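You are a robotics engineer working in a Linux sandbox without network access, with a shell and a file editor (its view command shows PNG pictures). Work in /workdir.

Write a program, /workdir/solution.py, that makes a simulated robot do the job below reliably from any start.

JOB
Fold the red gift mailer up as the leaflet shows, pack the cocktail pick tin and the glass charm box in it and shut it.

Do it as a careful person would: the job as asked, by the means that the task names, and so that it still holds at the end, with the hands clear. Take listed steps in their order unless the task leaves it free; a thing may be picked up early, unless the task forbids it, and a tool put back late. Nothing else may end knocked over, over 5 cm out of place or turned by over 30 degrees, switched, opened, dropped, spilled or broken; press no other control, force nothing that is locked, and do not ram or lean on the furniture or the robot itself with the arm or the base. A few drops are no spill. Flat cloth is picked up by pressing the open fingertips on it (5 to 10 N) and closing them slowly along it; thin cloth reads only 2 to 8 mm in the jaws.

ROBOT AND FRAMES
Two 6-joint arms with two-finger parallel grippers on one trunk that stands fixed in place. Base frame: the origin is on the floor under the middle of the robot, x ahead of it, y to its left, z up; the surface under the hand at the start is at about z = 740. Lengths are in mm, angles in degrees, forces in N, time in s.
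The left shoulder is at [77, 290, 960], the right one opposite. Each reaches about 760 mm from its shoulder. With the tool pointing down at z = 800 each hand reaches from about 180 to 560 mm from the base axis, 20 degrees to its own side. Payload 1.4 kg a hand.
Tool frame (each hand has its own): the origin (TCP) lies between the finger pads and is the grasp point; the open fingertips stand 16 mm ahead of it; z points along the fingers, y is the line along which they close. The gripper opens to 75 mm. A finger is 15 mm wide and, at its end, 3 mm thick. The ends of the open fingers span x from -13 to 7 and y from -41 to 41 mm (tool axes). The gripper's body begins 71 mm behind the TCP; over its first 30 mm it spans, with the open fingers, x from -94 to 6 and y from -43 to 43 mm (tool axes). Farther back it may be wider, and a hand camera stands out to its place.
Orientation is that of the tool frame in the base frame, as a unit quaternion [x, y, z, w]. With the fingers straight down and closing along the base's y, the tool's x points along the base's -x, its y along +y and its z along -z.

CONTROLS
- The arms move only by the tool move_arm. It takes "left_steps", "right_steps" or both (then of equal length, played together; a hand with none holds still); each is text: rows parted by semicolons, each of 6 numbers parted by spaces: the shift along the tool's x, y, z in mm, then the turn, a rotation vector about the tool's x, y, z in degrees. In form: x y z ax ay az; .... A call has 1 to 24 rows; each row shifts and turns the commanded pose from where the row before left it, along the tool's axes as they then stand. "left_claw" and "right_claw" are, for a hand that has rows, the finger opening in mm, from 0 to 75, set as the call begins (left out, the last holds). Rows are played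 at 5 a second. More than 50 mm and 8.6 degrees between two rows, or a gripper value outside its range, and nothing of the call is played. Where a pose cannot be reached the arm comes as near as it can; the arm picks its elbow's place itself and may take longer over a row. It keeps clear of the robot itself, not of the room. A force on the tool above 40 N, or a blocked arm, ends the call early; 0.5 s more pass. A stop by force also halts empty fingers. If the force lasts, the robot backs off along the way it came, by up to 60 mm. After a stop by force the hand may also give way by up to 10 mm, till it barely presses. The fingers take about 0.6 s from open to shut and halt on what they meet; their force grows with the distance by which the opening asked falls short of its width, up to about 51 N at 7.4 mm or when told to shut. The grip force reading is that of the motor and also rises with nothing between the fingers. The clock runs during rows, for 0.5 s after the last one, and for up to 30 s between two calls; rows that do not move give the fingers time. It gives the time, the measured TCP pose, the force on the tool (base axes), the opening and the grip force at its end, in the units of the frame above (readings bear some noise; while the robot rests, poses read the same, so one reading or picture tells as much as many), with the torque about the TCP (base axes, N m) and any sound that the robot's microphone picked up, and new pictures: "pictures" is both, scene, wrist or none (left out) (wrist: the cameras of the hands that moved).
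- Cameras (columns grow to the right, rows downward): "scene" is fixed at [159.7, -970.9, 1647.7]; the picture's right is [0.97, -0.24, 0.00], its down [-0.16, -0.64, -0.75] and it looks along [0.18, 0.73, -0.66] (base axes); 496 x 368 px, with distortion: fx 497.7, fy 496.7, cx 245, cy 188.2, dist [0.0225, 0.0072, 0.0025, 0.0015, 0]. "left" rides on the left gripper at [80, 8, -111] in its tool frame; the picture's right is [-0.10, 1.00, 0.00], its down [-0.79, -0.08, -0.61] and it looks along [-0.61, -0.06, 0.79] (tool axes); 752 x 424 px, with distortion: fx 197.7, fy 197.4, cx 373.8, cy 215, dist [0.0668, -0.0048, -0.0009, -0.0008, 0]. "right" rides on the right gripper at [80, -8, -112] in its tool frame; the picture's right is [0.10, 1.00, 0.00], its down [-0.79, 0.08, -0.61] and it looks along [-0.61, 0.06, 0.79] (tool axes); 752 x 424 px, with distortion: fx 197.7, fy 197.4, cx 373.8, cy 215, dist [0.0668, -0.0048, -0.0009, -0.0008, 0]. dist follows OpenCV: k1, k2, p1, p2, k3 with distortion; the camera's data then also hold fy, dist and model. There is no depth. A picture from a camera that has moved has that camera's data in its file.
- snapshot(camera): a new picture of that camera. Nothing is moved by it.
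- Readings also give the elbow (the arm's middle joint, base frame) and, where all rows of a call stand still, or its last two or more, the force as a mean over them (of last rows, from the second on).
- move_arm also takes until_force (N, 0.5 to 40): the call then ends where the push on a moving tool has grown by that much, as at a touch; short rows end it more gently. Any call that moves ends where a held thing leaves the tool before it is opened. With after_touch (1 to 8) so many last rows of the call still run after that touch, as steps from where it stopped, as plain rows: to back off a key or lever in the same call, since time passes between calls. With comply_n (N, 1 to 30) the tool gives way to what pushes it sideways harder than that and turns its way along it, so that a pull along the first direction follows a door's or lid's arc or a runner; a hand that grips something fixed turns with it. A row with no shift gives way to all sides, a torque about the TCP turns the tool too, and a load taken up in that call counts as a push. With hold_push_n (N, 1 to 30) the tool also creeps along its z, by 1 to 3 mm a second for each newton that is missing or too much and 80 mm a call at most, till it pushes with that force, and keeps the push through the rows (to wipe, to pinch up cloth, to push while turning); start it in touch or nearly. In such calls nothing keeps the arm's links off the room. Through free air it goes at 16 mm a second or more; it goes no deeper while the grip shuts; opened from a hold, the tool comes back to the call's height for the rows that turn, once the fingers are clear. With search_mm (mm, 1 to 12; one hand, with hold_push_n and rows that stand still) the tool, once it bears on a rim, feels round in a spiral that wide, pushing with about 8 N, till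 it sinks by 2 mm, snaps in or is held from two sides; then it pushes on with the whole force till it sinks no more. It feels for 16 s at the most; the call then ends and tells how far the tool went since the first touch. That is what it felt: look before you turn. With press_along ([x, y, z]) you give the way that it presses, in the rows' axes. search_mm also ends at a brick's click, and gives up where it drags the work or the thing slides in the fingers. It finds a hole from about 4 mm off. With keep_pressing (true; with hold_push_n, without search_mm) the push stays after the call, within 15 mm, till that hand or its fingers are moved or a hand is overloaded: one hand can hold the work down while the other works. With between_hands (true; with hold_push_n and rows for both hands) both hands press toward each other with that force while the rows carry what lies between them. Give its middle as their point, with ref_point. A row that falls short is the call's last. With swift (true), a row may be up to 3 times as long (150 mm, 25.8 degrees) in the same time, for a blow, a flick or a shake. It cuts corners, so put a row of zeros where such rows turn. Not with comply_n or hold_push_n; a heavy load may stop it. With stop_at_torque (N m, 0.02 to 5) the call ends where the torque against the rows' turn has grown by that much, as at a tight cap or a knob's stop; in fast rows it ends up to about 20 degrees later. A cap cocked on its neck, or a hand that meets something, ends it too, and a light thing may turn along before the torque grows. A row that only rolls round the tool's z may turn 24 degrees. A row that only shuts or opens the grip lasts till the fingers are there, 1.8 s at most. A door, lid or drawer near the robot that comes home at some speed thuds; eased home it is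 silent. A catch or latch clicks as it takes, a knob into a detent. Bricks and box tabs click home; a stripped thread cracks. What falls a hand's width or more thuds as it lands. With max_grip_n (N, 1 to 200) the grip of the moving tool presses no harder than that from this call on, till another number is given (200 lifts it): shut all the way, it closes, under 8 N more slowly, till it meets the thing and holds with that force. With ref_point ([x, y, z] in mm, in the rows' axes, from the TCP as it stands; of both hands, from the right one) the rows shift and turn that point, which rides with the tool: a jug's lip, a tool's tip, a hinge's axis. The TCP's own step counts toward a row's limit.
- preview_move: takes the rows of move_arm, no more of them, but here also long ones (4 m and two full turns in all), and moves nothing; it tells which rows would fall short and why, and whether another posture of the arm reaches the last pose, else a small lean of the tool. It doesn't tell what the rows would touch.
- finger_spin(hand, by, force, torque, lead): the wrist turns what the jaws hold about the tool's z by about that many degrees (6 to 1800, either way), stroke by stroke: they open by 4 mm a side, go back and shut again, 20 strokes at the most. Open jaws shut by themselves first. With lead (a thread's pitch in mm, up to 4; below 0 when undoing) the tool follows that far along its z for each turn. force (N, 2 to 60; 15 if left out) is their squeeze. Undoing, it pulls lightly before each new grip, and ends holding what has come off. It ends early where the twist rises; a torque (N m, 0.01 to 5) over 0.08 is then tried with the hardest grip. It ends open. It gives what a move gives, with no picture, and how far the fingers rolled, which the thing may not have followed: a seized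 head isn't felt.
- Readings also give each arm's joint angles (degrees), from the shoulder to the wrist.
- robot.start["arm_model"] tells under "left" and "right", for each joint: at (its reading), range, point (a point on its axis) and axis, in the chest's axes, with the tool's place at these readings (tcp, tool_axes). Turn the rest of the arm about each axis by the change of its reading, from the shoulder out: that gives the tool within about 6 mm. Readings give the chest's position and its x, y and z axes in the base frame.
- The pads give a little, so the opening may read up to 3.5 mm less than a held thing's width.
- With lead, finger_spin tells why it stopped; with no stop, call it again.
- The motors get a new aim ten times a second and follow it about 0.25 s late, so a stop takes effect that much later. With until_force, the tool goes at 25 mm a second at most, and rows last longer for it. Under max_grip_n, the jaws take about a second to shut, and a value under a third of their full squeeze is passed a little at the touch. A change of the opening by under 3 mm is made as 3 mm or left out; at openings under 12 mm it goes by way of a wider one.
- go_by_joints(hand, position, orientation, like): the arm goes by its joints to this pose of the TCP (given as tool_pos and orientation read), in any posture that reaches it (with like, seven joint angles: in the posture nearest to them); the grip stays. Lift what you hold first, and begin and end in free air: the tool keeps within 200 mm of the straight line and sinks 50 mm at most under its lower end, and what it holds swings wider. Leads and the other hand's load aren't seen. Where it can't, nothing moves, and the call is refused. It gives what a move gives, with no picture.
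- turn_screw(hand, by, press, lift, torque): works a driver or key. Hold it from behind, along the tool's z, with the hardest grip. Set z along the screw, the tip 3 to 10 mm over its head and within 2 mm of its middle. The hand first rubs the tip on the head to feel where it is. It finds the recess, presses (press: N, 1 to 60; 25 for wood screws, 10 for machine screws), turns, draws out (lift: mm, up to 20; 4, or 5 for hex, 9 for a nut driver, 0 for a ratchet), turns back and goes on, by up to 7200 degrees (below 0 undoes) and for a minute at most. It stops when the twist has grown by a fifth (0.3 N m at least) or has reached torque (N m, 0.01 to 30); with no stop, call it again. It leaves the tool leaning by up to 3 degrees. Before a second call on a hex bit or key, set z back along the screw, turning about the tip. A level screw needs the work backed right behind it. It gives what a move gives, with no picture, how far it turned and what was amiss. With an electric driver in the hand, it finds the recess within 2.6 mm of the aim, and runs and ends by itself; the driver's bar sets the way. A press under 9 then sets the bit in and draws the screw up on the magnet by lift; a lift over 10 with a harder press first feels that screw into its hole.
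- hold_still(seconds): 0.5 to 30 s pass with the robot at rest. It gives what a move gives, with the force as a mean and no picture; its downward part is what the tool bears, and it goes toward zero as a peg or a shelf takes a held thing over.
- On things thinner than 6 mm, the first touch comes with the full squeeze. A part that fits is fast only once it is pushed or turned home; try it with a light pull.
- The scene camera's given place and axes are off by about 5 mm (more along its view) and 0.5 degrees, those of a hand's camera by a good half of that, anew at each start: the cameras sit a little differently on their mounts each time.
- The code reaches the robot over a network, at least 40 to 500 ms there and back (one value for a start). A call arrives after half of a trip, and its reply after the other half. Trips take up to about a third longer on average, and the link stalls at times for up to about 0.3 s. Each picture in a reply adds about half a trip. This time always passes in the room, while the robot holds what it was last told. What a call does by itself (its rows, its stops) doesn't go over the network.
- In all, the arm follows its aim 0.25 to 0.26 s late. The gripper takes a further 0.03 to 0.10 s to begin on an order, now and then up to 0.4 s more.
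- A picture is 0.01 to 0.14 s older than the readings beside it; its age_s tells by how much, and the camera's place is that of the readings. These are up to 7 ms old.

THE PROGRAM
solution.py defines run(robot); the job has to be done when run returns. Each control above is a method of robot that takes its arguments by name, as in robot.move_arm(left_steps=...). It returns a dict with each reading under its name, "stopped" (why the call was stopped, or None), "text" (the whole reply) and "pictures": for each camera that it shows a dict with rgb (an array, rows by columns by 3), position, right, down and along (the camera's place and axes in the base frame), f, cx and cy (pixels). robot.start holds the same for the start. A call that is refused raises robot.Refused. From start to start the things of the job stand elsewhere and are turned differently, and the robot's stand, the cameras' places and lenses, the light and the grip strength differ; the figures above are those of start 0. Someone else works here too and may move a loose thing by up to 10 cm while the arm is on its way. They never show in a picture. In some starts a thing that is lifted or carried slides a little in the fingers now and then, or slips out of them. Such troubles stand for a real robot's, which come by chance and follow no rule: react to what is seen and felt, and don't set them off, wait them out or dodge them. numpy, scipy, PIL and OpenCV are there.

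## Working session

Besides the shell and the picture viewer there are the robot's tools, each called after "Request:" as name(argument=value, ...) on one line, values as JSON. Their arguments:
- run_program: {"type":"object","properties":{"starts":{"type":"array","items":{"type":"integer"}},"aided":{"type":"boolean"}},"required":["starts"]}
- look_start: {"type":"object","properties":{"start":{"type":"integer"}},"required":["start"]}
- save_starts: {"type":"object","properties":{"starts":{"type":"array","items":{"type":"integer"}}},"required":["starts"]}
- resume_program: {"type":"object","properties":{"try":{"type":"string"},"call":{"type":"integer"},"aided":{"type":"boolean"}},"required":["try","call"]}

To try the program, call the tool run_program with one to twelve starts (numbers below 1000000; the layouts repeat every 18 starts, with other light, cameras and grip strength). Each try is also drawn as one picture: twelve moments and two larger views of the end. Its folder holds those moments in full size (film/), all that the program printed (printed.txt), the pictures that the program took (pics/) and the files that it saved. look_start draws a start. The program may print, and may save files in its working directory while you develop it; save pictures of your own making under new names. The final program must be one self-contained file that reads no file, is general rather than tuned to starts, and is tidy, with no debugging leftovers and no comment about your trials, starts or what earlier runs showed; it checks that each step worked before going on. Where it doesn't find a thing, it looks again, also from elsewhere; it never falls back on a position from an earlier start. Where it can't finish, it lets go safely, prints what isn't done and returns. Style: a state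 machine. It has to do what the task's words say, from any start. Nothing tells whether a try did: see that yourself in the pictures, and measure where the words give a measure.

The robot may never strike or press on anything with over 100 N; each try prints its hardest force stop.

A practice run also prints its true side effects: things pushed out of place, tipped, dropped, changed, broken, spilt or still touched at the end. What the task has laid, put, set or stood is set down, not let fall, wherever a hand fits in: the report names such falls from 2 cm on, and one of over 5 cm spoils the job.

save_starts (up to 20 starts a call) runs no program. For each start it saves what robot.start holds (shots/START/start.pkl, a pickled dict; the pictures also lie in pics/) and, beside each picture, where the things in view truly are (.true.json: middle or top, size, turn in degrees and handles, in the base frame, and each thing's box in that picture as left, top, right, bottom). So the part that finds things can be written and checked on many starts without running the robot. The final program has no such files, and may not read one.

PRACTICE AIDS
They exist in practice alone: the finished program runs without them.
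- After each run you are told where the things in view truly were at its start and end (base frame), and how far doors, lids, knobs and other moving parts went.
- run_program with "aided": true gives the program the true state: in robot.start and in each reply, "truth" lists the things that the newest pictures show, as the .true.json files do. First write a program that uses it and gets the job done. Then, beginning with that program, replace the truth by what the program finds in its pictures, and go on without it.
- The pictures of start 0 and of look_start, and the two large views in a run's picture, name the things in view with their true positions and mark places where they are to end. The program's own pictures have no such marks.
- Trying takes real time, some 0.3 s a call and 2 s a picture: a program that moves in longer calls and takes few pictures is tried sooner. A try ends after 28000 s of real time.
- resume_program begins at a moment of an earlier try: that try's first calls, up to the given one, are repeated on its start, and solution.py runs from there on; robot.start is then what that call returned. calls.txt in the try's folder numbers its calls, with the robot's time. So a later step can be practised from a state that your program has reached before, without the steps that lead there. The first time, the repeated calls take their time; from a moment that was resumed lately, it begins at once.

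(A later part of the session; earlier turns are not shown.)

```bash
cd /workdir && sed -n 400,712p src/e_hands.py; cat x3.py; cat src/z_dev.py
```

```text
        def behind(angle, out=0.0, push=0.0):
            cos, sin = cos_sin(angle)
            onward = vec(-side * sin, 0, cos)
            return outer_finger(vec(side * (93.3 + out), 0, THICK / 2) + 50 * vec(side * cos, 0, sin) - 2 * onward,
                                np.interp(angle, (20, 50, 70, 90), (52, 50, 36, 24)), 70, push * onward)

        under = max(16, self.mailer.angle["outer", side] - 12)
        self.go({side: [Step((side * 255, -15, 120), behind(under).axes), behind(under, 70)]}, claws={side: 70})
        self.go({side: [behind(under)] + [behind(angle, 0, 1.5) for angle in range(30, 91, 15) if angle > under]},
                stride=8)
        for height, tilt, opening in ((46, 16, 54), (36, 10, 47), (27, 5, 39), (22, 0, 30)):
            self.track({side: outer_finger((side * 97, 0, height), tilt, opening, -Z)},
                       claws={side: opening}, stride=5, rest=1)
        self.relax(side)

    def seat_inner_wall(self, side):
        """Pinches a rolled wall. Rocking the hand slides the inner wall up over the base, then down into the slots."""
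        def pinch(tilt, down=0.0, u=89, height=23):
            return Step((side * u, 0, height), blade(inward(side), tilt, 24, 270), -down * Z)

        arm, clicks = self.arms[side], self.clicks
        self.go({side: pinch(3, u=85, height=21)}, claws={side: 20}, stride=3, rest=3, grip=200)
        self.go({side: pinch(5, -1)}, claws={side: 0}, stride=3, rest=3)
        for tilt in (9, 14):
            if arm.opening > 16:
                self.go({side: pinch(tilt, -3)}, twist=3, rest=2)
        for tilt, down in ((0, 0), (-6, 10), (-8, 16)):
            if self.clicks < clicks + 2 and arm.opening < 18:
                self.go({side: pinch(tilt, down)}, twist=3, rest=3)
        self.go({side: Step(self.tip(side), self.axes(side))})
        self.claw([side], 34 if arm.opening < 14 else 60)
        self.go({side: [Step(at, pinch(0).axes) for at in ((side * 90, -20, 80), (side * 170, -30, 115))]}, stride=12)

    def press_rim(self, side):
        """Presses a rolled side wall down until its tabs click into the base."""
        axes, clicks = blade(90, 12, 5, outward(side)), self.clicks
        self.go({side: Step((side * 95, -8, 98), axes)}, claws={side: 0})
        self.settle({side: Step((side * 87, -8, 76), axes)})
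        self.go({side: Step((side * 87, -8, 66), axes, -3 * Z)}, stride=5)
        for force in (8, 14, 22):
            if self.clicks > clicks + 1 or self.tip(side)[2] < 60:
                break
            self.go({side: Step(self.tip(side), axes, -force * Z)}, rest=2)
        self.lift([side], 40)
        self.go({side: Step((side * 190, -20, 125), axes)})

    def room_around(self, item, lean, camera):
        """About how far the open hand keeps from the card on its way down to an item."""
        card = np.vstack(self.mailer.outlines(Z)) - vec(*item.place[:2], TABLE)
        points = np.vstack([card - height * Z for height in (5, 45, 85)]) @ blade(0, 0, lean, camera) + FINGERTIP
        return min((points @ faces[:, :3].T + faces[:, 3]).max(1).min() for faces in OPEN_HAND)

    def grasp_of(self, item):
        """The nearer hand, and the lean and heading that suit it best for taking an item across its width."""
        side, tip = LEFT if item.place[1] > 0 else RIGHT, vec(*item.place[:2], TABLE)

        def comfort(option):
            margins = [self.arms[side].margin(tip + height * Z, blade(0, 0, *option)) for height in (5, 75)]
            return (min(*margins, 25) + min(self.room_around(item, *option), 10) - abs(option[0]) / 2
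                    + 5 * heading(option[1]) @ heading(-side * 110))

        return side, *max(itertools.product((0, 15, -15, 28, -28), item.place[2] + vec(0, 180)), key=comfort)

    def pick(self, item):
        """Takes an item after close looks at it. Returns the hand, its lean and its height over the item's foot."""
        def over(height):
            return self.fixed(*item.place[:2], height, blade(0, 0, lean, camera))

        def stays_put(height, within):
            believed = item.place.copy()
            self.go({side: over(height)}, claws={side: 75}, rest=2, grip=200, pictures="wrist")
            if not find_item(item, [self.views()[side]], 130):
                raise Trouble(f"the {item.name} is not where it was")
            DEV.item(self, item)  #D
            return norm((item.place - believed)[:2]) < within

        for _ in range(5):
            side, lean, camera = self.grasp_of(item)
            if stays_put(85, 20):
                camera += (item.place[2] - camera + 90) % 180 - 90
                if stays_put(40, 14):
                    break
                self.lift([side], 40)
        else:
            raise Trouble(f"the {item.name} does not stay in one place")
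        camera += (item.place[2] - camera + 90) % 180 - 90
        self.settle({side: over(32)})
        self.go({side: over(6)}, stride=8)
        if self.tip(side)[2] > 12:
            raise Trouble(f"a finger came down on the {item.name}")
        self.settle({side: over(6)})
        self.claw([side], 0, grip=12, rows=7)
        if not self.holds(side, item):
            raise Trouble(f"the fingers missed the {item.name}")
        height = self.tip(side)[2]
        self.load = side, item, (*item.place[:2], height, blade(0, 0, lean, camera))
        return side, lean, height

    def holds(self, side, item):
        return abs(self.arms[side].opening - item.size[1] + 1) < 5

    def carry(self, side, item, way, **options):
        self.go({side: way}, retries=0, **options)
        if not self.holds(side, item):
            raise Trouble(f"the {item.name} slipped out of the fingers")

    def set_down(self, side, item, at, axes):
        """Lowers a held item until it rests and opens the fingers."""
        self.settle({side: Step(at + 12 * Z, axes)}, stride=15, retries=0)
        self.carry(side, item, Step(at, axes, -2 * Z), stride=4, rest=2)
        self.go({side: Step(self.tip(side), axes)})
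        self.claw([side], min(75, item.size[1] + 10))
        self.load = None

    def put_load_back(self):
        """Sets an item that is still in the fingers down where it was taken from."""
        if self.load and self.holds(*self.load[:2]):
            side, item, origin = self.load
            spot, now = self.fixed(*origin), self.tip(side)
            height = 100 if abs(now[0]) < 200 else now[2] + 12
            self.carry(side, item, [Step((*now[:2], height), self.axes(side)), Step((*spot.at[:2], height), spot.axes)],
                       stride=20)
            self.set_down(side, item, spot.at, spot.axes)
        self.load = None

    def park(self, item):
        """Moves an item out of the way, close over the table."""
        side, lean, height = self.pick(item)
        outline, y = np.vstack(self.mailer.outlines(Z)), -side * 350
        while np.linalg.norm(outline[:, :2] - (400, y), axis=1).min() < 75:
            y -= side * 20
        spot = self.fixed(400, y, height, blade(0, 0, lean, -side * 90))
        self.carry(side, item, [Step(self.tip(side) + 14 * Z, self.axes(side)), Step(spot.at + 14 * Z, spot.axes)],
                   stride=20)
        item.place = vec(400, y, 90)
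        self.set_down(side, item, spot.at, spot.axes)
        self.lift([side], 80)

    def stow(self, item, v, floor):
        """Lays an item in the box; the hand tilts a little to keep clear of the lid."""
        side, lean, height = self.pick(item)
        axes = blade(90, 12, lean, outward(side))
        self.carry(side, item, [Step(self.tip(side) + 22 * Z, self.axes(side)), Step((side * 210, -10, 34), axes)],
                   stride=25)
        self.carry(side, item, [Step(at, axes) for at in ((side * 185, -10, 98), (0, v - 16, 98), (0, v - 8, 60))],
                   stride=25)
        self.set_down(side, item, vec(0, v, floor + height + item.size[1] / 10), axes)
        self.go({side: [Step((0, v - 16, 100), axes), Step((side * 170, -20, 125), axes)]}, stride=20)

    def crack_flap(self):
        """Pinches the upright tuck flap and works its crease."""
        lid = self.mailer.lid_slope()

        def grasp(flap, along=26, force=NO_FORCE):
            return Step(flap_point(lid, flap, along, along + 14), blade(90, lid + flap, 45, 0), force)

        aside = Step((180, 20, 210), grasp(5).axes)
        self.go({RIGHT: [aside, Step(grasp(0, 75).at, aside.axes)]}, claws={RIGHT: 44})
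        self.settle({RIGHT: grasp(0)}, within=2, stride=15)
        self.pinch([RIGHT], "the flap", 25)
        self.go({RIGHT: [grasp(flap, force=vec(0, 1.2 * (flap > 15), -5)) for flap in np.linspace(10, 52, 5)]
                 + [grasp(flap, force=-5 * Z) for flap in np.linspace(42, 2, 4)] + [grasp(2)]}, stride=8)
        self.claw([RIGHT], 44)
        self.go({RIGHT: [Step(grasp(7, 70).at, grasp(2).axes), aside]}, stride=20)

    def tuck_wings(self):
        """Folds both wings in, lowers the lid by them till they enter the box, and pushes it on by the flap."""
        start = self.mailer.lid_slope()

        def grasp(side, wing, lid, back=0.0, out=0.0, force=NO_FORCE):
            turn = rotation(lid * U) @ rotation(-side * wing * Z)
            axes = turn @ blade(0, 0, 36 - lid / 8, outward(side))
            at = lid_point(lid, 70, side * 82.3) + 38 * side * turn[:, 0] - back * axes[:, 2]
            return Step(at + out * vec(side, 0, 1 / 3), axes, force)

        bent = {side: self.mailer.angle["wing", side] for side in SIDES}
        self.go({side: [Step((side * 230, -10, 180), grasp(side, bent[side], start).axes),
                        grasp(side, bent[side], start, 50)] for side in SIDES}, claws=both(36))
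        self.go({side: grasp(side, bent[side], start) for side in SIDES}, stride=10)
        self.pinch(SIDES, "a wing", 25)
        self.go({side: [grasp(side, wing, start, force=-3 * Z) for wing in np.linspace(bent[side], 89, 10)[1:]]
                 + [grasp(side, 89, lid, force=-5 * Z) for lid in np.linspace(start, 44, 10)[1:]]
                 for side in SIDES}, stride=8)
        pusher, top = self.on_flap(44).axes, self.on_flap(44, -11).at
        self.go({RIGHT: grasp(RIGHT, 89, 44)})
        self.claw([RIGHT], 20)
        self.go({RIGHT: [grasp(RIGHT, 89, 44, 28), grasp(RIGHT, 89, 44, 28, 30),
                         Step((150, -20, 110), blade(90, 55, 10, -20)), Step((140, -30, 190), blade(90, 20, 20, 0)),
                         Step(top + (50, 0, 40), pusher)]}, stride=25)
        self.go({RIGHT: [Step(top + 25 * Z, pusher), Step(top + 2 * Z, pusher)]}, claws={RIGHT: 0}, stride=12)
        self.go({LEFT: grasp(LEFT, 89, 44)})
        self.claw([LEFT], 20)
        self.go({LEFT: [grasp(LEFT, 89, 44, 26), grasp(LEFT, 89, 44, 26, 30),
                        Step((-150, -15, 110), blade(90, 55, 10, 200)), Step((-190, 20, 135), blade(90, -8, 30, 180))]},
                stride=25)
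        self.lower_lid(46)

    def on_flap(self, lid, spring=0.0, force=NO_FORCE):
        """The shut fingers on the tuck flap; the steeper it hangs, the nearer to its crease."""
        flap = self.mailer.angle["flap"]
        along = np.interp(flap, (20, 45), (24, -10))
        at = flap_point(lid, flap + spring, along, 12, 3) if along > 0 else lid_point(lid, 109.5 + along, 12, 3)
        return Step(at, blade(90, 15, 22, 0), force)

    def lower_lid(self, start, approach=False):
        """Pushes the lid down so far that the wings hold it half shut."""
        top = self.on_flap(start)
        if approach:
            self.go({RIGHT: [Step(top.at + offset, top.axes) for offset in ((150, -20, 40), (0, 0, 40), (0, 0, 8))]},
                    claws={RIGHT: 0}, stride=20)
        self.go({RIGHT: [self.on_flap(start, 0, -1.5 * Z)]
                 + [self.on_flap(lid, 0, -1.5 * Z) for lid in np.arange(76, start, -6)[::-1]]}, stride=8)
        axes = self.axes(RIGHT)
        self.go({RIGHT: [self.on_flap(lid, -2) for lid in (66, 56, 46)]
                 + [Step((40, -105, 180), axes), Step((170, -70, 175), axes)]}, stride=12)

    def backstop(self, force=NO_FORCE):
        """The left hand's shut fingers behind the back wall, bearing a force that the right hand puts on the box."""
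        return Step((5, 62, 51), blade(90, -19, 52, 180), -force[1] * V)

    def box_shift(self):
        """How far the backstop has given way."""
        return np.clip(self.tip(LEFT)[1] - 60, -6, 15) * V

    def backstop_way(self):
        """The left hand's way from the side to just behind the back wall."""
        return [Step((-170, 60, 135), blade(90, 0, 40, 180)), Step((-40, 80, 92), blade(90, -7, 48, 180)),
                Step((5, 72, 56), self.backstop().axes)]

    def curl_flap(self):
        """Pushes the flap's edge toward the lid's hinge, which bends the flap and raises a lid that lies too low."""
        lid, bent = self.mailer.lid_slope(), self.mailer.angle["flap"]

        def at_edge(flap, ahead=0.0, force=NO_FORCE, now=None, tilt=None):
            now = now or np.interp(flap, (bent, max(80, bent + 25)), (lid, 50))
            shape = tilt or flap
            axes = blade(90, np.interp(shape, (35, 96), (-2, 14)), np.interp(shape, (35, 96), (42, 36)), 0)
            return Step(flap_point(now, flap, 54, -8) + (0, ahead - 8, -16), axes, force)

        first = at_edge(bent, -14)
        self.go({LEFT: self.backstop_way(), RIGHT: [Step(first.at + (130, 0, 30), first.axes), first]},
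                claws=both(0), stride=20)
        self.go({LEFT: self.backstop(), RIGHT: at_edge(bent)}, stride=4, rest=1)
        for flap, strength in ((32, 3), (46, 5), (60, 5), (76, 4), (94, 3.5)):
            if flap > min(bent + 5, 80):
                force = strength * unit(LID_HINGE - flap_point(lid, flap, 54))
                self.track({LEFT: self.backstop(force), RIGHT: at_edge(flap, max(0, flap - 35) / 10, force)}, 3,
                           stride=5)
        self.relax(*SIDES)
        self.go({LEFT: self.backstop(), RIGHT: [at_edge(80, now=50), at_edge(60, now=49, tilt=70),
                                                at_edge(45, -15, now=48, tilt=70)]}, stride=10)
        self.go({LEFT: self.backstop_way()[::-1], RIGHT: Step((150, -85, 140), self.axes(RIGHT))}, stride=20)

    def tuck_flap(self):
        """Takes flap and lid between the fingers, squeezes the flap under and lowers it in behind the front wall."""
        start, bent = min(self.mailer.lid_slope(), 56), self.mailer.angle["flap"]

        def front_finger(at, tilt=27, opening=62, force=NO_FORCE):
            axes = blade(90, tilt, 32, 0)
            return Step(at, axes, force, finger_toward(axes, -V, opening))

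        def squeeze(lid, flap, tilt, opening, strength, down=0.0):
            at = flap_point(lid, flap, np.interp(lid, (56, 69), (44, 40)), 0, 1.5)
            force = strength * unit(LID_HINGE - at) - down * Z
            step = front_finger(at + self.box_shift(), tilt, opening, force)
            self.track({LEFT: self.backstop(0.7 * force), RIGHT: step}, 5, claws={RIGHT: opening},
                       stride=5, twist=4, rest=1)
            return step.at[1] - self.tip(RIGHT, step.finger)[1]

        over = flap_point(start, bent, 44, 0, 10)
        self.go({LEFT: self.backstop_way(), RIGHT: [front_finger(over + offset) for offset in ((130, 0, 45), 25 * Z)]},
                claws={LEFT: 0, RIGHT: 62}, stride=20)
        self.settle({LEFT: self.backstop(), RIGHT: front_finger(over)}, within=2, stride=6, rest=1)
        for flap, opening in ((62, 62), (80, 62), (97, 62), (110, 55), (119, 48)):
            for _ in range(3 if flap > bent + 6 else 0):
                if squeeze(start + flap / 40 - 1, flap, 27, opening, min(4.2, (flap - bent) / 10)) < 4:
                    break
        for lid, tilt, strength, down in ((53, 29, 4.2, 0.5), (58, 32, 4, 1.5), (63, 35, 3.6, 2.5), (69, 36, 3, 3.3)):
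            if lid > start + 3:
                squeeze(lid, 119, tilt, 43, strength, down)
        for lid, tilt, opening in ((72, 25, 46), (75, 14, 52), (78, 9, 62), (81, 10, 75)):
            step = self.on_lid(lid, 4.5, self.box_shift(), tilt, opening)
            self.track({LEFT: self.backstop(V), RIGHT: Step(step.at, step.axes, step.force + 1.5 * V, step.finger)},
                       claws={RIGHT: opening}, stride=5, twist=4, rest=1)
        self.relax(*SIDES)
        self.go({LEFT: self.backstop_way()[::-1]}, stride=20)
        return self.push_lid_home(82)

    def on_lid(self, lid, down=0.0, offset=NO_FORCE, tilt=10, opening=75):
        """The right hand's rear fingertip on the lid."""
        axes = blade(90, tilt, np.interp(opening, (42, 75), (32, 25)), 0)
        return Step(lid_point(lid, 74, 2, 1) + offset, axes, -down * Z, finger_toward(axes, V, opening))

    def push_lid_home(self, first, approach=False):
        """Presses the lid shut. Tells whether it was felt to come home."""
        way = [self.on_lid(first, 0, offset) for offset in ((120, 0, 55), (0, 0, 30))] if approach else []
        way += [self.on_lid(lid, 5) for lid in np.linspace(first, 88, 3)]
        self.go({RIGHT: way}, stride=10 if approach else 6, rest=1)
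        for force, height in ((10, 82), (18, 74)):
            if 60 < self.tip(RIGHT, way[-1].finger)[2] < height:
                self.go({RIGHT: Step(self.tip(RIGHT), way[-1].axes, -force * Z)}, rest=2)
        home = self.tip(RIGHT, way[-1].finger)[2] < 69
        self.lift([RIGHT], 70)
        return home

    def shove(self, goal):
        """Slides the box between the shut fingers of both hands."""
        axes = {side: blade(inward(side), 35, 10, 270) for side in SIDES}
        self.go({side: [Step((side * u, -12, z), axes[side]) for u, z in ((190, 90), (120, 32))] for side in SIDES},
                claws=both(0))
        self.go({side: Step((side * 96, -12, 30), axes[side], -side * 5 * U) for side in SIDES}, stride=6, rest=1)
        self.slide(SIDES, goal, 1, 5)
        self.go({side: [Step((side * u, -12, z), axes[side]) for u, z in ((120, 32), (190, 90))] for side in SIDES})
_stow=Hands.stow
DEV.dropped=[]
def stow(self,item,v,floor):
    if item.colour in DEV.dropped or item.colour not in DEV.DROP: return _stow(self,item,v,floor)
    DEV.dropped.append(item.colour); u=DEV.DROP[item.colour]
    side, lean, height = self.pick(item)
    axes = blade(90, 12, lean, outward(side))
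    self.carry(side, item, [Step(self.tip(side) + 22 * Z, self.axes(side)), Step((side * 210, -10, 34), axes)], stride=25)
    self.carry(side, item, [Step(at, axes) for at in ((side * 185, -10, 98), (side*u, -10+(v-6)*(1-u/185), 98))], stride=25)
    self.claw([side],min(75,item.size[1]+12)); self.load=None
    raise Trouble('dev drop')
Hands.stow=stow
_after=DEV.after
def after(job,seen):
    for it in job.items:
        t=DEV.T.get(it.name)
        if t and t['n']==DEV.n: DEV.log('  true',it.name,vec(*t['centre']),t.get('yaw'),t.get('tilt'),'share %.2f'%share_in_box(it,THICK+sum(o.size[2] for o in job.packed if o is not it),job.mailer,job.hands.views().values()))
    return _after(job,seen)
DEV.after=staticmethod(after)
import pickle, sys, os, time, traceback
np.set_printoptions(precision=1, suppress=True, linewidth=250)
TN={'front':'front wall','back':'back wall','lid':'lid','flap':'tuck flap'}
for _s in SIDES:
    for _a,_b in (('front ear','front ear'),('back ear','back ear'),('outer','outer wall'),('rim','wall top'),('inner','inner wall'),('wing','lid wing')): TN[_a,_s]=NAME[_s]+' '+_b
SH={k:({'front':'fw','back':'bw','lid':'l','flap':'tf'}[k] if isinstance(k,str) else NAME[k[1]][0]+{'front ear':'fe','back ear':'be','outer':'ow','rim':'wt','inner':'iw','wing':'lw'}[k[0]]) for k in TN}
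class DEV:
    n=0; T={}; shown={}; out=None; RESUME={}; STOP=None; OVERRIDE=False; KEEP=True; job=None
    @staticmethod
    def log(*a):
        if DEV.out is None: DEV.out=open('out.txt','w')
        print(*a,file=DEV.out,flush=True)
    @staticmethod
    def take(r):
        for t in r.get('truth',[]): DEV.T[t['name'].replace('red gift mailer ','')]=dict(t,n=DEV.n)
    @staticmethod
    def tang(fresh=True): return {k:DEV.T[n]['now'] for k,n in TN.items() if n in DEV.T and (DEV.T[n]['n']==DEV.n or not fresh)}
    @staticmethod
    def tplace():
        m=DEV.T.get('red gift mailer'); return None if m is None or m['n']!=DEV.n else vec(*m['centre'][:2],m['yaw'])
    @staticmethod
    def called(rig,control,args):
        DEV.n+=1; DEV.take(rig.reply); f=sys._getframe(2); w=[]
        while f and f.f_code.co_name!='run':
            if f.f_code.co_name not in ('go','play','call','settle','track','<dictcomp>'): w.append(f'{f.f_code.co_name}:{f.f_lineno}')
            f=f.f_back
        o=f"{DEV.n} {'<'.join(w[:2] if w[0].split(':')[0] in ('claw','lift','swing','pin','wait','slide','carry') else w[:1])}"; org,fr=rig.mailer.frame()
        for s,a in rig.arms.items():
            if a.name+'_steps' in args or control!='move_arm':
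                t=rig.tip(s); o+=' %s(%.0f %.0f %.0f)e(%.0f %.0f %.0f)o%.0f'%(a.name[0].upper(),*t,*(t-fr.T@(a.aim[0]-org)),a.opening)
        for k,v in DEV.tang().items():
            if abs(v-DEV.shown.get(k,0))>=2.5: o+=' %s=%.0f'%(SH[k],v); DEV.shown[k]=v
        p=DEV.tplace()
        if p is not None:
            m=DEV.T['red gift mailer']; o+=' M(%.0f %.0f y%.0f%s)'%(*(fr.T@vec(*(p-rig.mailer.place)[:2],0))[:2],p[2]-rig.mailer.place[2],' t%d'%m['tilt'] if m['tilt'] else '')
        ex=[l for l in rig.reply['text'].split('\n') if l and not l.startswith(('clock','left_','right_','chest','left joints allow','right joints allow','stops so far'))]
        DEV.log(o.replace('-0 ','0 ').replace('-0)','0)'),*(['>>',ex] if ex else []))
    @staticmethod
    def state(job):
        h=job.hands
        return dict(mailer=vars(job.mailer),items=[vars(i) for i in job.items],packed=[job.items.index(i) for i in job.packed],
            job={k:v for k,v in vars(job).items() if k not in ('mailer','angle','hands','items','packed')},
            hands={k:v for k,v in vars(h).items() if k not in ('robot','mailer','reply','arms')},arms={s:vars(a) for s,a in h.arms.items()},n=DEV.n,T=DEV.T,clock=h.reply['clock'])
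    @staticmethod
    def restore(job,d):
        job.mailer.place=d['mailer']['place']; job.angle.update(d['mailer']['angle'])
        for i,v in zip(job.items,d['items']): vars(i).update(v)
        job.packed=[job.items[i] for i in d['packed']]; vars(job).update(d['job']); job.outcomes=d['job'].get('outcomes',[{}]); vars(job.hands).update(d['hands'])
        for s,a in job.hands.arms.items(): vars(a).update(d['arms'][s])
        DEV.n=d['n']; DEV.T=d['T']
    @staticmethod
    def begin(job,state):
        DEV.job=job; DEV.t0=time.time(); DEV.take(job.hands.reply)
        if DEV.RESUME:
            d=min((pickle.load(open(f,'rb')) for f in DEV.RESUME['file']),key=lambda d:abs(d['clock']-job.hands.reply['clock'])+sum(norm(d['arms'][s]['pose'][0]-a.pose[0]) for s,a in job.hands.arms.items())); DEV.restore(job,d); DEV.log('resumed',d['n'],d['clock'],job.hands.reply['clock']); job.tries.clear()
            return getattr(job,DEV.RESUME.get('state') or d['state'])
        return state
    @staticmethod
    def enter(job,state):
        pickle.dump(dict(DEV.state(job),state=state.__name__),open(f'st_{DEV.n}.pkl','wb'))
        DEV.log(f'=== {DEV.n} {state.__name__} t={job.hands.reply["clock"]:.0f} real={time.time()-DEV.t0:.0f}',job.mailer.place,' '.join('%s=%.0f'%(SH[k],v) for k,v in DEV.tang(False).items() if abs(v)>2))
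        if state.__name__==DEV.STOP: raise Failure('dev stop')
    @staticmethod
    def sighted(rig,side,view,share):
        a=rig.arms[side]; ax,eye=a.camera(a.mount(rig.reply['pictures'][a.name]),a.joints,a.calibration)
        DEV.log('  sight',a.name,'%.2f'%share,view.eye-eye,rotvec(view.axes@ax.T))
    @staticmethod
    def item(rig,item):
        t=DEV.T.get(item.name)
        if t and t['n']==DEV.n: DEV.log('  item',item.name,item.place,'err',item.place[:2]-t['centre'][:2],'%.0f'%((item.place[2]-t['yaw']+90)%180-90))
    @staticmethod
    def before(job):
        if DEV.KEEP: pickle.dump(dict(DEV.state(job),reply=job.hands.reply,kind=sys._getframe(1).f_code.co_name,creases=sys._getframe(1).f_locals.get('creases')),open(f'look_{DEV.n}.pkl','wb'))
    @staticmethod
    def after(job,seen):
        p=DEV.tplace(); ta=DEV.tang(); m=job.mailer
        if p is None: DEV.log('  LOOK',seen,m.place,' '.join('%s=%.0f'%(SH[k],v) for k,v in m.angle.items() if k in SH and abs(v)>2)); return seen
        e=m.place-p; bad={k:v for k,v in ta.items() if abs(m.angle[k]-v)>4}
        DEV.log('  LOOK',seen,'est',' '.join('%s=%.0f'%(SH[k],m.angle[k]) for k in ('front','back','lid','flap') if abs(m.angle[k])>2),'err',e,' '.join('%s=%.0f/%.0f'%(SH[k],m.angle[k],v) for k,v in bad.items()),'base %.0f/%d'%(m.angle['base'],DEV.T['red gift mailer']['tilt']) if m.angle['base'] else '')
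        if DEV.OVERRIDE:
            for k,v in bad.items():
                if abs(m.angle[k]-v)>6: m.angle[k]=v
            return True
        return seen
_run=run
def run(robot):
    try: _run(robot)
    except Exception: DEV.log(traceback.format_exc()); print(traceback.format_exc())
```

```bash
cd /workdir && cat src/a_math.py src/b_card.py src/c_vision.py
```

```text
"""Folds the red gift mailer, packs the tin and the charm box in it and shuts it.

The job is a state machine (class Job). Each state looks at the mailer, tests
whether its step is done, and either does the step or hands over to the next.
Lengths are in mm, angles in degrees, forces in N. Moves are laid out in the
mailer's frame: u to the right, v toward the lid, z up from the table.
"""
import collections
import copy
import itertools
import re

import cv2
import numpy as np
from scipy.ndimage import map_coordinates
from scipy.spatial import ConvexHull
from scipy.spatial.transform import Rotation

TABLE = 740.0
LEFT, RIGHT = -1, 1
SIDES = (LEFT, RIGHT)
NAME = {LEFT: "left", RIGHT: "right"}


class Trouble(Exception):
    """A step went otherwise than planned; the hands withdraw and the state begins anew."""


class Failure(Exception):
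    """The job cannot be finished."""


# ---------------------------------------------------------------- geometry

def vec(*values):
    return np.array(values, float)


U, V, Z = np.eye(3)
NO_FORCE = np.zeros(3)


def norm(a):
    return float(np.linalg.norm(a))


def unit(a):
    return np.asarray(a, float) / norm(a)


def cos_sin(angle):
    return np.cos(np.radians(angle)), np.sin(np.radians(angle))


def heading(angle):
    return vec(*cos_sin(angle), 0)


def inward(side):
    return 90 + 90 * side


def outward(side):
    return 90 - 90 * side


def both(value):
    return dict.fromkeys(SIDES, value)


def rotation(vector):
    return cv2.Rodrigues(np.radians(np.asarray(vector, float)))[0]


def rotvec(matrix):
    return np.degrees(cv2.Rodrigues(matrix)[0].ravel())


def tool(aim, tilt, camera):
    """Fingers down, tilted toward the heading aim; the hand camera lies toward the heading camera."""
    x = heading(camera)
    return rotation(tilt * heading(aim - 90)) @ np.column_stack([x, np.cross(-Z, x), -Z])


def blade(aim, tilt, lean, camera):
    """As tool, with the hand also leaning toward its camera, which lifts its broad body clear."""
    return tool(aim, tilt, camera) @ rotation([0, -lean, 0])


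def finger_toward(axes, direction, opening):
    """Offset along the tool's y of the open finger that lies toward direction."""
    return (opening / 2 + 1) * np.sign(axes[:, 1] @ direction)


# -------------------------------------------------------------- the mailer

THICK = 2.5


def blank_panels():
    """Each panel of the flat blank: its parent, a point on its crease, the crease's axis, its outline."""
    def mirrored(half):
        return half + [(-u, v) for u, v in half[::-1] if u]

    panels = {
        "base": (None, (0, 56.5), (-1, 0), mirrored([(93.3, -56.5), (93.3, 56.5)])),
        "front": ("base", (0, -56.5), (-1, 0), mirrored(
            [(0, -109.5), (5, -110.8), (8.7, -114.5), (10, -119.5), (90, -119.5), (90, -56.5)])),
        "back": ("base", (0, 56.5), (1, 0), mirrored([(90, 56.5), (90, 119.5)])),
        "lid": ("back", (0, 119.5), (1, 0), mirrored([(82.3, 119.5), (82.3, 229)])),
        "flap": ("lid", (0, 229), (1, 0), mirrored([(77, 229), (77, 262), (74, 273), (66, 280), (55, 283)])),
    }
    ear = [(90, 59), (141, 59), (141, 101), (116, 115), (90, 117)]
    for side in SIDES:
        for name, parent, crease, outline in (
            ("front ear", "front", 90, [(u, -v) for u, v in ear[::-1]]),
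            ("back ear", "back", 90, ear),
            ("outer", "base", 93.3, [(93.3, -56.5), (156.3, -56.5), (156.3, 56.5), (93.3, 56.5)]),
            ("rim", ("outer", side), 156.3, [(156.3, -53), (163.1, -53), (163.1, 53), (156.3, 53)]),
            ("inner", ("rim", side), 163.1, [(163.1, -52.5), (223, -50), (223, 50), (163.1, 52.5)]),
            ("wing", "lid", 82.3,
             [(82.3, 119.5), (100, 125.5), (118, 141), (134.5, 166), (134.5, 201), (82.3, 219)]),
        ):
            panels[name, side] = (parent, (side * crease, 0), (0, -side),
                                  [(side * u, v) for u, v in outline][::side])
    return panels


def outline_samples(corners, step=5):
    """Points along an anticlockwise outline and their outward normals; zero normals mark the corners."""
    corners = np.array(corners, float)
    points, normals = [], []
    for a, b in zip(corners, np.roll(corners, -1, 0)):
        length, along = norm(b - a), unit(b - a)
        points.append(a)
        normals.append((0, 0))
        if length > 8:
            for t in np.linspace(3.5, length - 3.5, int(length / step)):
                points.append(a + t * along)
                normals.append((along[1], -along[0]))
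    return np.pad(points, ((0, 0), (0, 1))), np.pad(np.array(normals, float), ((0, 0), (0, 1)))


PANELS = blank_panels()
CREASES = list(PANELS)[1:]
SAMPLES = {name: outline_samples(panel[3]) for name, panel in PANELS.items()}


def hangs_on(name, crease):
    return name is not None and (name == crease or hangs_on(PANELS[name][0], crease))


CARRIED = {crease: np.concatenate([np.full(len(SAMPLES[name][0]), hangs_on(name, crease)) for name in PANELS])
           for crease in PANELS}


def panel_mask(corners):
    """A panel's area on a grid of whole millimetres that begins at (-250, -250) of the flat blank."""
    return cv2.fillPoly(np.zeros((560, 560), np.uint8), [np.int32(np.round(corners)) + 250], 1).T > 0


MASKS = {name: panel_mask(panel[3]) for name, panel in PANELS.items()}


class Mailer:
    """What is believed of the mailer: its place (x, y, turn) and the angle of each crease."""

    def __init__(self):
        self.place = vec(380, 0, -90)
        self.angle = dict.fromkeys(PANELS, 0.0)

    def frame(self):
        return vec(*self.place[:2], TABLE), rotation(self.place[2] * Z)

    def lid_slope(self):
        """The lid's angle from the upright."""
        return self.angle["back"] + self.angle["lid"] - 90

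    def panels(self):
        """Axes and origin of each panel's middle plane in the base frame."""
        origin, axes = self.frame()
        placed = {None: (axes, origin + THICK / 2 * Z)}
        for name, (parent, point, axis, _) in PANELS.items():
            axes, origin = placed[parent]
            fold, point = rotation(vec(*axis, 0) * self.angle[name]), vec(*point, 0)
            placed[name] = axes @ fold, origin + axes @ (point - fold @ point)
        del placed[None]
        return placed

    def outlines(self, eye):
        """The outline of the face that each panel turns to the eye."""
        return [(SAMPLES[name][0] + THICK / 2 * np.sign((eye - origin) @ axes[:, 2]) * Z) @ axes.T + origin
                for name, (axes, origin) in self.panels().items()]

    def cast(self, eye, points):
        """Sends rays through points and tells how far behind each of them the first card lies."""
        rays = points - eye
        nearest = np.full(len(rays), np.inf)
        for name, (axes, origin) in self.panels().items():
            start, along = (eye - origin) @ axes, rays @ axes
            share = -start[2] / (along[:, 2] + 1e-9)
            u, v = np.clip(start[:2] + share[:, None] * along[:, :2] + 250.5, 0, 559).astype(int).T
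            nearest = np.where(MASKS[name][u, v] & (share > 0) & (share < nearest), share, nearest)
        return (nearest - 1) * np.linalg.norm(rays, axis=1)

    def point(self, name, u, v):
        """Where a point of the flat blank now lies, in the mailer's frame."""
        (origin, frame), (axes, offset) = self.frame(), self.panels()[name]
        return frame.T @ (axes @ vec(u, v, 0) + offset - origin)


class Item:
    """A small box of one colour that is to be packed."""

    def __init__(self, name, colour, size):
        self.name, self.colour, self.size = name, colour, vec(*size)
        self.place = vec(400, 0, 0)
        self.seen = False

    def top(self):
        corners = np.array([(-1, -1, 2), (1, -1, 2), (1, 1, 2), (-1, 1, 2)]) * self.size / 2
        return corners @ rotation(self.place[2] * Z).T + vec(*self.place[:2], TABLE)

    def outlines(self, eye):
        top = self.top()
        foot = top - self.size[2] * Z
        return [top] + [np.array([top[i - 1], top[i], foot[i], foot[i - 1]]) for i in range(4)]

# ------------------------------------------------------------------ vision

class View:
    """A picture with its camera's place, and the solids of the robot that may hide things in it.

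    doubt tells how far off the camera may be: along the base axes (mm) and about them (degrees).
    """

    def __init__(self, picture, axes, eye, doubt, solids):
        self.lens = {key: picture[key] for key in ("f", "fy", "cx", "cy", "dist")}
        self.axes, self.eye, self.doubt = axes, eye, np.repeat(doubt, 3)
        r, g, b = cv2.GaussianBlur(picture["rgb"].astype(np.float32), (0, 0), 0.7).transpose(2, 0, 1)
        self.chroma = np.minimum(r - g, r - 2 * g + b)
        self.redness = self.chroma / (r + 10)
        self.bluish = b > 1.08 * g
        self.shades = np.log(r + 20), 0.6 * np.log(g + 20)
        self.hidden = np.zeros(r.shape, np.uint8)
        for solid in solids:
            ahead = self.in_front(solid)
            if ahead.sum() > 2:
                cv2.fillConvexPoly(self.hidden, cv2.convexHull(np.int32(self.project(solid[ahead]))), 1)
        self.evidence = {"red": np.clip((self.redness - 0.3) / 0.08, -1, 1)}
        blueness, greenness = (b - np.maximum(r, g)) / (b + 10), (g - r) / (g + 10)
        lettering = np.ones((int(np.clip(3400 / (eye[2] - TABLE), 4, 14)) | 1,) * 2)
        for colour, shade in (("green", np.minimum(greenness - 0.04, greenness - blueness)),
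                              ("blue", np.minimum(blueness - 0.08, blueness - greenness + 0.05))):
            self.evidence["red"][shade > 0.08] = 0
            shade = cv2.morphologyEx(shade, cv2.MORPH_CLOSE, lettering) - 0.05 * self.hidden
            self.evidence[colour] = np.interp(shade, (-0.01, 0, 0.06, 0.2), (-0.1, 0, 0.8, 1.8)).astype(np.float32)
        for shade in self.evidence.values():
            shade[(self.hidden > 0) & (shade < 0)] = 0
        red, disc = self.evidence["red"], cv2.getStructuringElement(cv2.MORPH_ELLIPSE, (3, 3))
        self.clear_red = np.maximum(cv2.erode(red, disc), 0) + np.minimum(cv2.dilate(red, disc), 0)

    def in_front(self, points):
        local = (points - self.eye) @ self.axes
        return local[..., 2] > 0.3 * np.linalg.norm(local, axis=-1)

    def project(self, points):
        local = (points - self.eye) @ self.axes
        depth = np.maximum(local[..., 2], 0.3 * np.hypot(local[..., 0], local[..., 1]) + 1e-6)
        x, y = local[..., 0] / depth, local[..., 1] / depth
        k1, k2, p1, p2, k3 = self.lens["dist"]
        r2 = np.minimum(x * x + y * y, 6)
        gain = 1 + k1 * r2 + k2 * r2 ** 2 + k3 * r2 ** 3
        return np.stack([
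            self.lens["f"] * (x * gain + 2 * p1 * x * y + p2 * (r2 + 2 * x * x)) + self.lens["cx"],
            self.lens["fy"] * (y * gain + 2 * p2 * x * y + p1 * (r2 + 2 * y * y)) + self.lens["cy"]], -1)

    def pixel_size(self, thing):
        return norm(vec(*thing.place[:2], TABLE) - self.eye) / self.lens["f"]

    def silhouette(self, thing):
        outlines = thing.outlines(self.eye)
        ends = np.cumsum([len(outline) for outline in outlines])[:-1]
        return filled(self.hidden.shape, np.split(self.project(np.vstack(outlines)), ends))

    def table_map(self, colour, xs, ys):
        """The evidence of a colour, laid out on a grid on the table."""
        grid = np.stack(np.broadcast_arrays(xs[None], ys[:, None], TABLE), -1)
        pixels = self.project(grid).astype(np.float32)
        return cv2.remap(self.evidence[colour], pixels, None, cv2.INTER_LINEAR) * self.in_front(grid)

    def edges(self, mailer):
        """The outlines' pixels, their normals and spacing, and which are to show on the silhouette or within it."""
        points, placed = np.vstack(mailer.outlines(self.eye)), mailer.panels()
        outward = np.vstack([SAMPLES[name][1] @ placed[name][0].T for name in PANELS])
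        along = np.vstack([np.cross(Z, SAMPLES[name][1]) @ placed[name][0].T for name in PANELS])
        pixels = self.project(points)
        tangent = self.project(points + along) - pixels
        spacing = np.linalg.norm(tangent, axis=1)
        normal = tangent[:, ::-1] * (1, -1) / (spacing[:, None] + 1e-9)
        normal *= np.sign(((self.project(points + outward) - pixels) * normal).sum(1))[:, None]
        across = np.cross(points - self.eye, along)
        across *= np.sign((across * outward).sum(1, keepdims=True)) / (np.linalg.norm(across, axis=1)[:, None] + 1e-9)
        across *= 2.5 * self.pixel_size(mailer)
        before, own, beyond = (mailer.cast(self.eye, points + side * across) for side in (-1, 0, 1))
        shown = self.in_front(points) & (spacing > 0.05) & (own > -3)
        return pixels, normal, spacing, shown & np.isinf(beyond), shown & np.isfinite(before + beyond) & (
            before + beyond > 15)

    def find_edges(self, mailer, reach):
        """Pairs points of the mailer's outlines with the nearest borders of red, or of shade within the red."""
        pixels, normal, spacing, outer, inner = self.edges(mailer)
        free = outer | inner
        pixels, normal, spacing, outer = pixels[free], normal[free], spacing[free], outer[free]

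        def sample(image, offsets, order=1):
            at = pixels[:, None] + offsets[..., None] * normal[:, None]
            return map_coordinates(image, [at[..., 1], at[..., 0]], order=order, mode="nearest")

        steps = np.arange(-reach - 1, reach + 1.1, 0.5)
        drop, *changes = (profile[:, :-4] - profile[:, 4:]
                          for profile in (sample(image, steps) for image in (self.chroma, *self.shades)))
        drop = np.where(outer[:, None], drop, np.hypot(*changes))
        best = (drop * (1 - np.where(outer, 0.3, 0.6)[:, None] * abs(steps[2:-2]) / reach)).argmax(1)
        peak = np.clip(best, 1, drop.shape[1] - 2)
        a, b, c = (drop[np.arange(len(peak)), peak + i] for i in (-1, 0, 1))
        offset = steps[peak + 2] + np.clip(0.25 * (a - c) / np.minimum(a - 2 * b + c, -1e-6), -0.5, 0.5)
        found = pixels + offset[:, None] * normal
        across = offset[:, None] + vec(-2, 2.5)
        redness = sample(self.redness, across)
        open_to_view = ((found > 4) & (found < vec(*self.hidden.shape[::-1]) - 5)).all(1)
        open_to_view &= ~sample(self.hidden, across, 0).any(1)
        good = open_to_view & (best == peak) & np.where(outer, (redness[:, 0] > 0.3) & (redness[:, 1] < 0.27),
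                                                        (b > 0.09) & (redness.max(1) > 0.3))
        weight = np.minimum(1, 1.25 * spacing) * np.where(outer, 1, 0.5)
        return np.flatnonzero(free)[good], found[good], normal[good], weight[good], weight[open_to_view].sum()


def filled(shape, polygons):
    mask = np.zeros(shape, np.uint8)
    for polygon in polygons:
        cv2.fillPoly(mask, [np.int32(np.round(polygon * 16))], 1, shift=4)
    return mask


def search(thing, views, colour, span, turns, step, radius, pull=0.0):
    """Moves the thing to where it covers most of its colour, its first face counting double.

    Returns the share of it that is seen there.
    """
    half, shifts = int(radius / step), int(span / step)
    grid = np.arange(-half - shifts, half + shifts + 1) * step
    start = thing.place.copy()
    maps = [view.table_map(colour, start[0] + grid, start[1] + grid) for view in views]
    offsets = np.arange(-shifts, shifts + 1) * step
    out_of_reach = (abs(start[0] + offsets[None] - 410) > 230) | (abs(start[1] + offsets[:, None]) > 575)
    best = (-np.inf, 0, start)
    for turn in turns:
        thing.place = start + (0, 0, turn)
        total, shares = -pull * (np.hypot(offsets[None], offsets[:, None]) + abs(turn)) - 100 * out_of_reach, []
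        for view, seen in zip(views, maps):
            eye = view.eye
            shadows = [eye[:2] + (p[:, :2] - eye[:2]) * (eye[2] - TABLE) / np.maximum(eye[2] - p[:, 2:], 20)
                       for p in thing.outlines(eye)]
            shadows = [(shadow - start[:2]) / step + half for shadow in shadows]
            shape = filled((2 * half + 1,) * 2, shadows) + filled((2 * half + 1,) * 2, shadows[:1])
            shares.append(cv2.matchTemplate(seen, shape.astype(np.float32), cv2.TM_CCORR) / max(shape.sum(), 1))
            total = total + shares[-1]
        i, j = np.unravel_index(total.argmax(), total.shape)
        if total[i, j] > best[0]:
            best = total[i, j], max(share[i, j] for share in shares), start + (offsets[j], offsets[i], turn)
    thing.place = best[2]
    return best[1]


def agreement(mailer, views):
    """How well the pictures bear the belief out: by the red that it covers and by the edges that show."""
    score = 0.0
    for view in views:
        *_, weights, total = view.find_edges(mailer, 2)
        area = view.clear_red[view.silhouette(mailer) > 0].sum() * view.pixel_size(mailer) ** 2
        score += weights.sum() - total / 2 + area / 100
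    return score


def scan(mailer, views, crease):
    """Gives a crease the angle that fits best, if that fits clearly better than the believed one. Tells if so."""
    believed, scores = mailer.angle[crease], {}
    for angle in (believed, *range(0, 103, 6)):
        mailer.angle[crease] = angle
        scores[angle] = agreement(mailer, views) - 14 * (angle != believed)
    mailer.angle[crease] = max(scores, key=scores.get)
    return mailer.angle[crease] != believed


def refine(mailer, views, creases=(), reaches=(8, 5, 3), place_doubt=10.0):
    """Least squares on the silhouette: the mailer's place, the given creases, and the cameras within their doubt.

    Returns the share of the silhouette that lies on a border of red, and the information on the unknowns.
    """
    creases = list(dict.fromkeys(creases))
    first = 3 + len(creases)
    doubt = np.concatenate([[place_doubt] * 3, [3.0] * len(creases), *(np.r_[view.doubt, 0.2] for view in views)])
    moved = np.zeros(len(doubt))
    for reach in reaches:
        matches = [view.find_edges(mailer, reach) for view in views]
        for _ in range(2):
            info, pull, placed = np.diag(doubt ** -2.0), moved / doubt ** 2, mailer.panels()
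            on_border = 0
            for k, (view, (good, found, normal, weight, _)) in enumerate(zip(views, matches)):
                points = np.vstack(mailer.outlines(view.eye))[good]
                pixels, column = view.project(points), first + 7 * k
                slope = np.stack([((view.project(points + 0.1 * e) - pixels) * normal).sum(1) * 10
                                  for e in np.eye(3)], 1)
                jacobian = np.zeros((len(points), len(doubt)))
                jacobian[:, :2] = slope[:, :2]
                jacobian[:, 2] = np.radians(np.cross(points - mailer.frame()[0], slope)[:, 2])
                for i, crease in enumerate(creases):
                    (axes, origin), (_, point, axis, _) = placed[crease], PANELS[crease]
                    torque = np.cross(points - origin - axes @ vec(*point, 0), slope) @ (axes @ vec(*axis, 0))
                    jacobian[:, 3 + i] = np.radians(torque) * CARRIED[crease][good]
                jacobian[:, column:column + 3] = -slope
                jacobian[:, column + 3:column + 6] = -np.radians(np.cross(points - view.eye, slope))
                jacobian[:, column + 6] = 1
                error = ((pixels - found) * normal).sum(1) + moved[column + 6]
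                on_border += weight @ (abs(error) < 1.5)
                weight = weight / (1 + (error / (0.25 * reach)) ** 2)
                info += jacobian.T @ (weight[:, None] * jacobian)
                pull += jacobian.T @ (weight * error)
            step = -np.linalg.solve(info, pull)
            moved += step
            mailer.place = mailer.place + step[:3]
            for crease, change in zip(creases, step[3:]):
                mailer.angle[crease] += change
            for view, change in zip(views, step[first:].reshape(-1, 7)):
                view.eye, view.axes = view.eye + change[:3], rotation(change[3:6]) @ view.axes
    return on_border / max(40, sum(match[4] for match in matches)), info


def find_mailer(mailer, pictures, outcomes):
    """Finds the mailer's place and folds. outcomes are sets of angles that it may have now, the likeliest first.

    Returns the share of its edges that show.
    """
    fits = []
    for outcome in outcomes:
        trial, views = copy.deepcopy(mailer), [copy.copy(view) for view in pictures]
        trial.angle.update(outcome)
        search(trial, views, "red", 120, range(-30, 31, 5), 4, 300, pull=0.001)
        loose = [crease for crease in ("back", "front") if trial.angle[crease] > 3]
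        loose += [crease for crease in outcome if 3 < trial.angle[crease] < 78]
        refine(trial, views, loose)
        fits.append((agreement(trial, views) - 10 * bool(fits), trial, views, loose))
    _, trial, views, loose = max(fits, key=lambda fit: fit[0])
    for doubtful in (dict.fromkeys(itertools.chain(*outcomes)), CREASES):
        for _ in range(3):
            changed = [crease for crease in doubtful if scan(trial, views, crease)]
            loose += changed
            share = refine(trial, views, loose)[0]
            if not changed:
                break
        if share > 0.7:
            break
    mailer.place = trial.place
    mailer.angle.update(trial.angle)
    return share


def share_in_box(item, floor, mailer, views):
    """How much of an item's top shows over a floor in the box, where the shade leaves little of its colour."""
    origin, frame = mailer.frame()
    grid = vec(*itertools.product(range(-80, 81, 4), range(-50, 51, 4), [floor + item.size[2]]))
    points, shows = origin + grid @ frame.T, np.zeros(len(grid), bool)
    for view in views:
        pixels = view.project(points)
        seen = view.in_front(points) & (mailer.cast(view.eye, points) > 0)
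        seen &= ((pixels > 0) & (pixels < vec(*view.hidden.shape[::-1]) - 1)).all(1)
        at = tuple(np.int32(np.round(pixels[seen])).T[::-1])
        shows[seen] |= (view.redness[at] < 0.15) & (view.bluish[at] == (item.colour == "blue")) & (view.hidden[at] == 0)
    return 16 * shows.sum() / item.size[:2].prod()


def find_item(item, views, span):
    """Looks for an item within span of its believed place; tells whether it is seen."""
    believed = item.place.copy()
    search(item, views, item.colour, span, range(-90, 90, 15), 5, 100, pull=0.0005)
    share = search(item, views, item.colour, 9, np.arange(-10, 11, 2.0), 1.5, 100)
    if share < 0.45:
        item.place = believed
    return share >= 0.45
```

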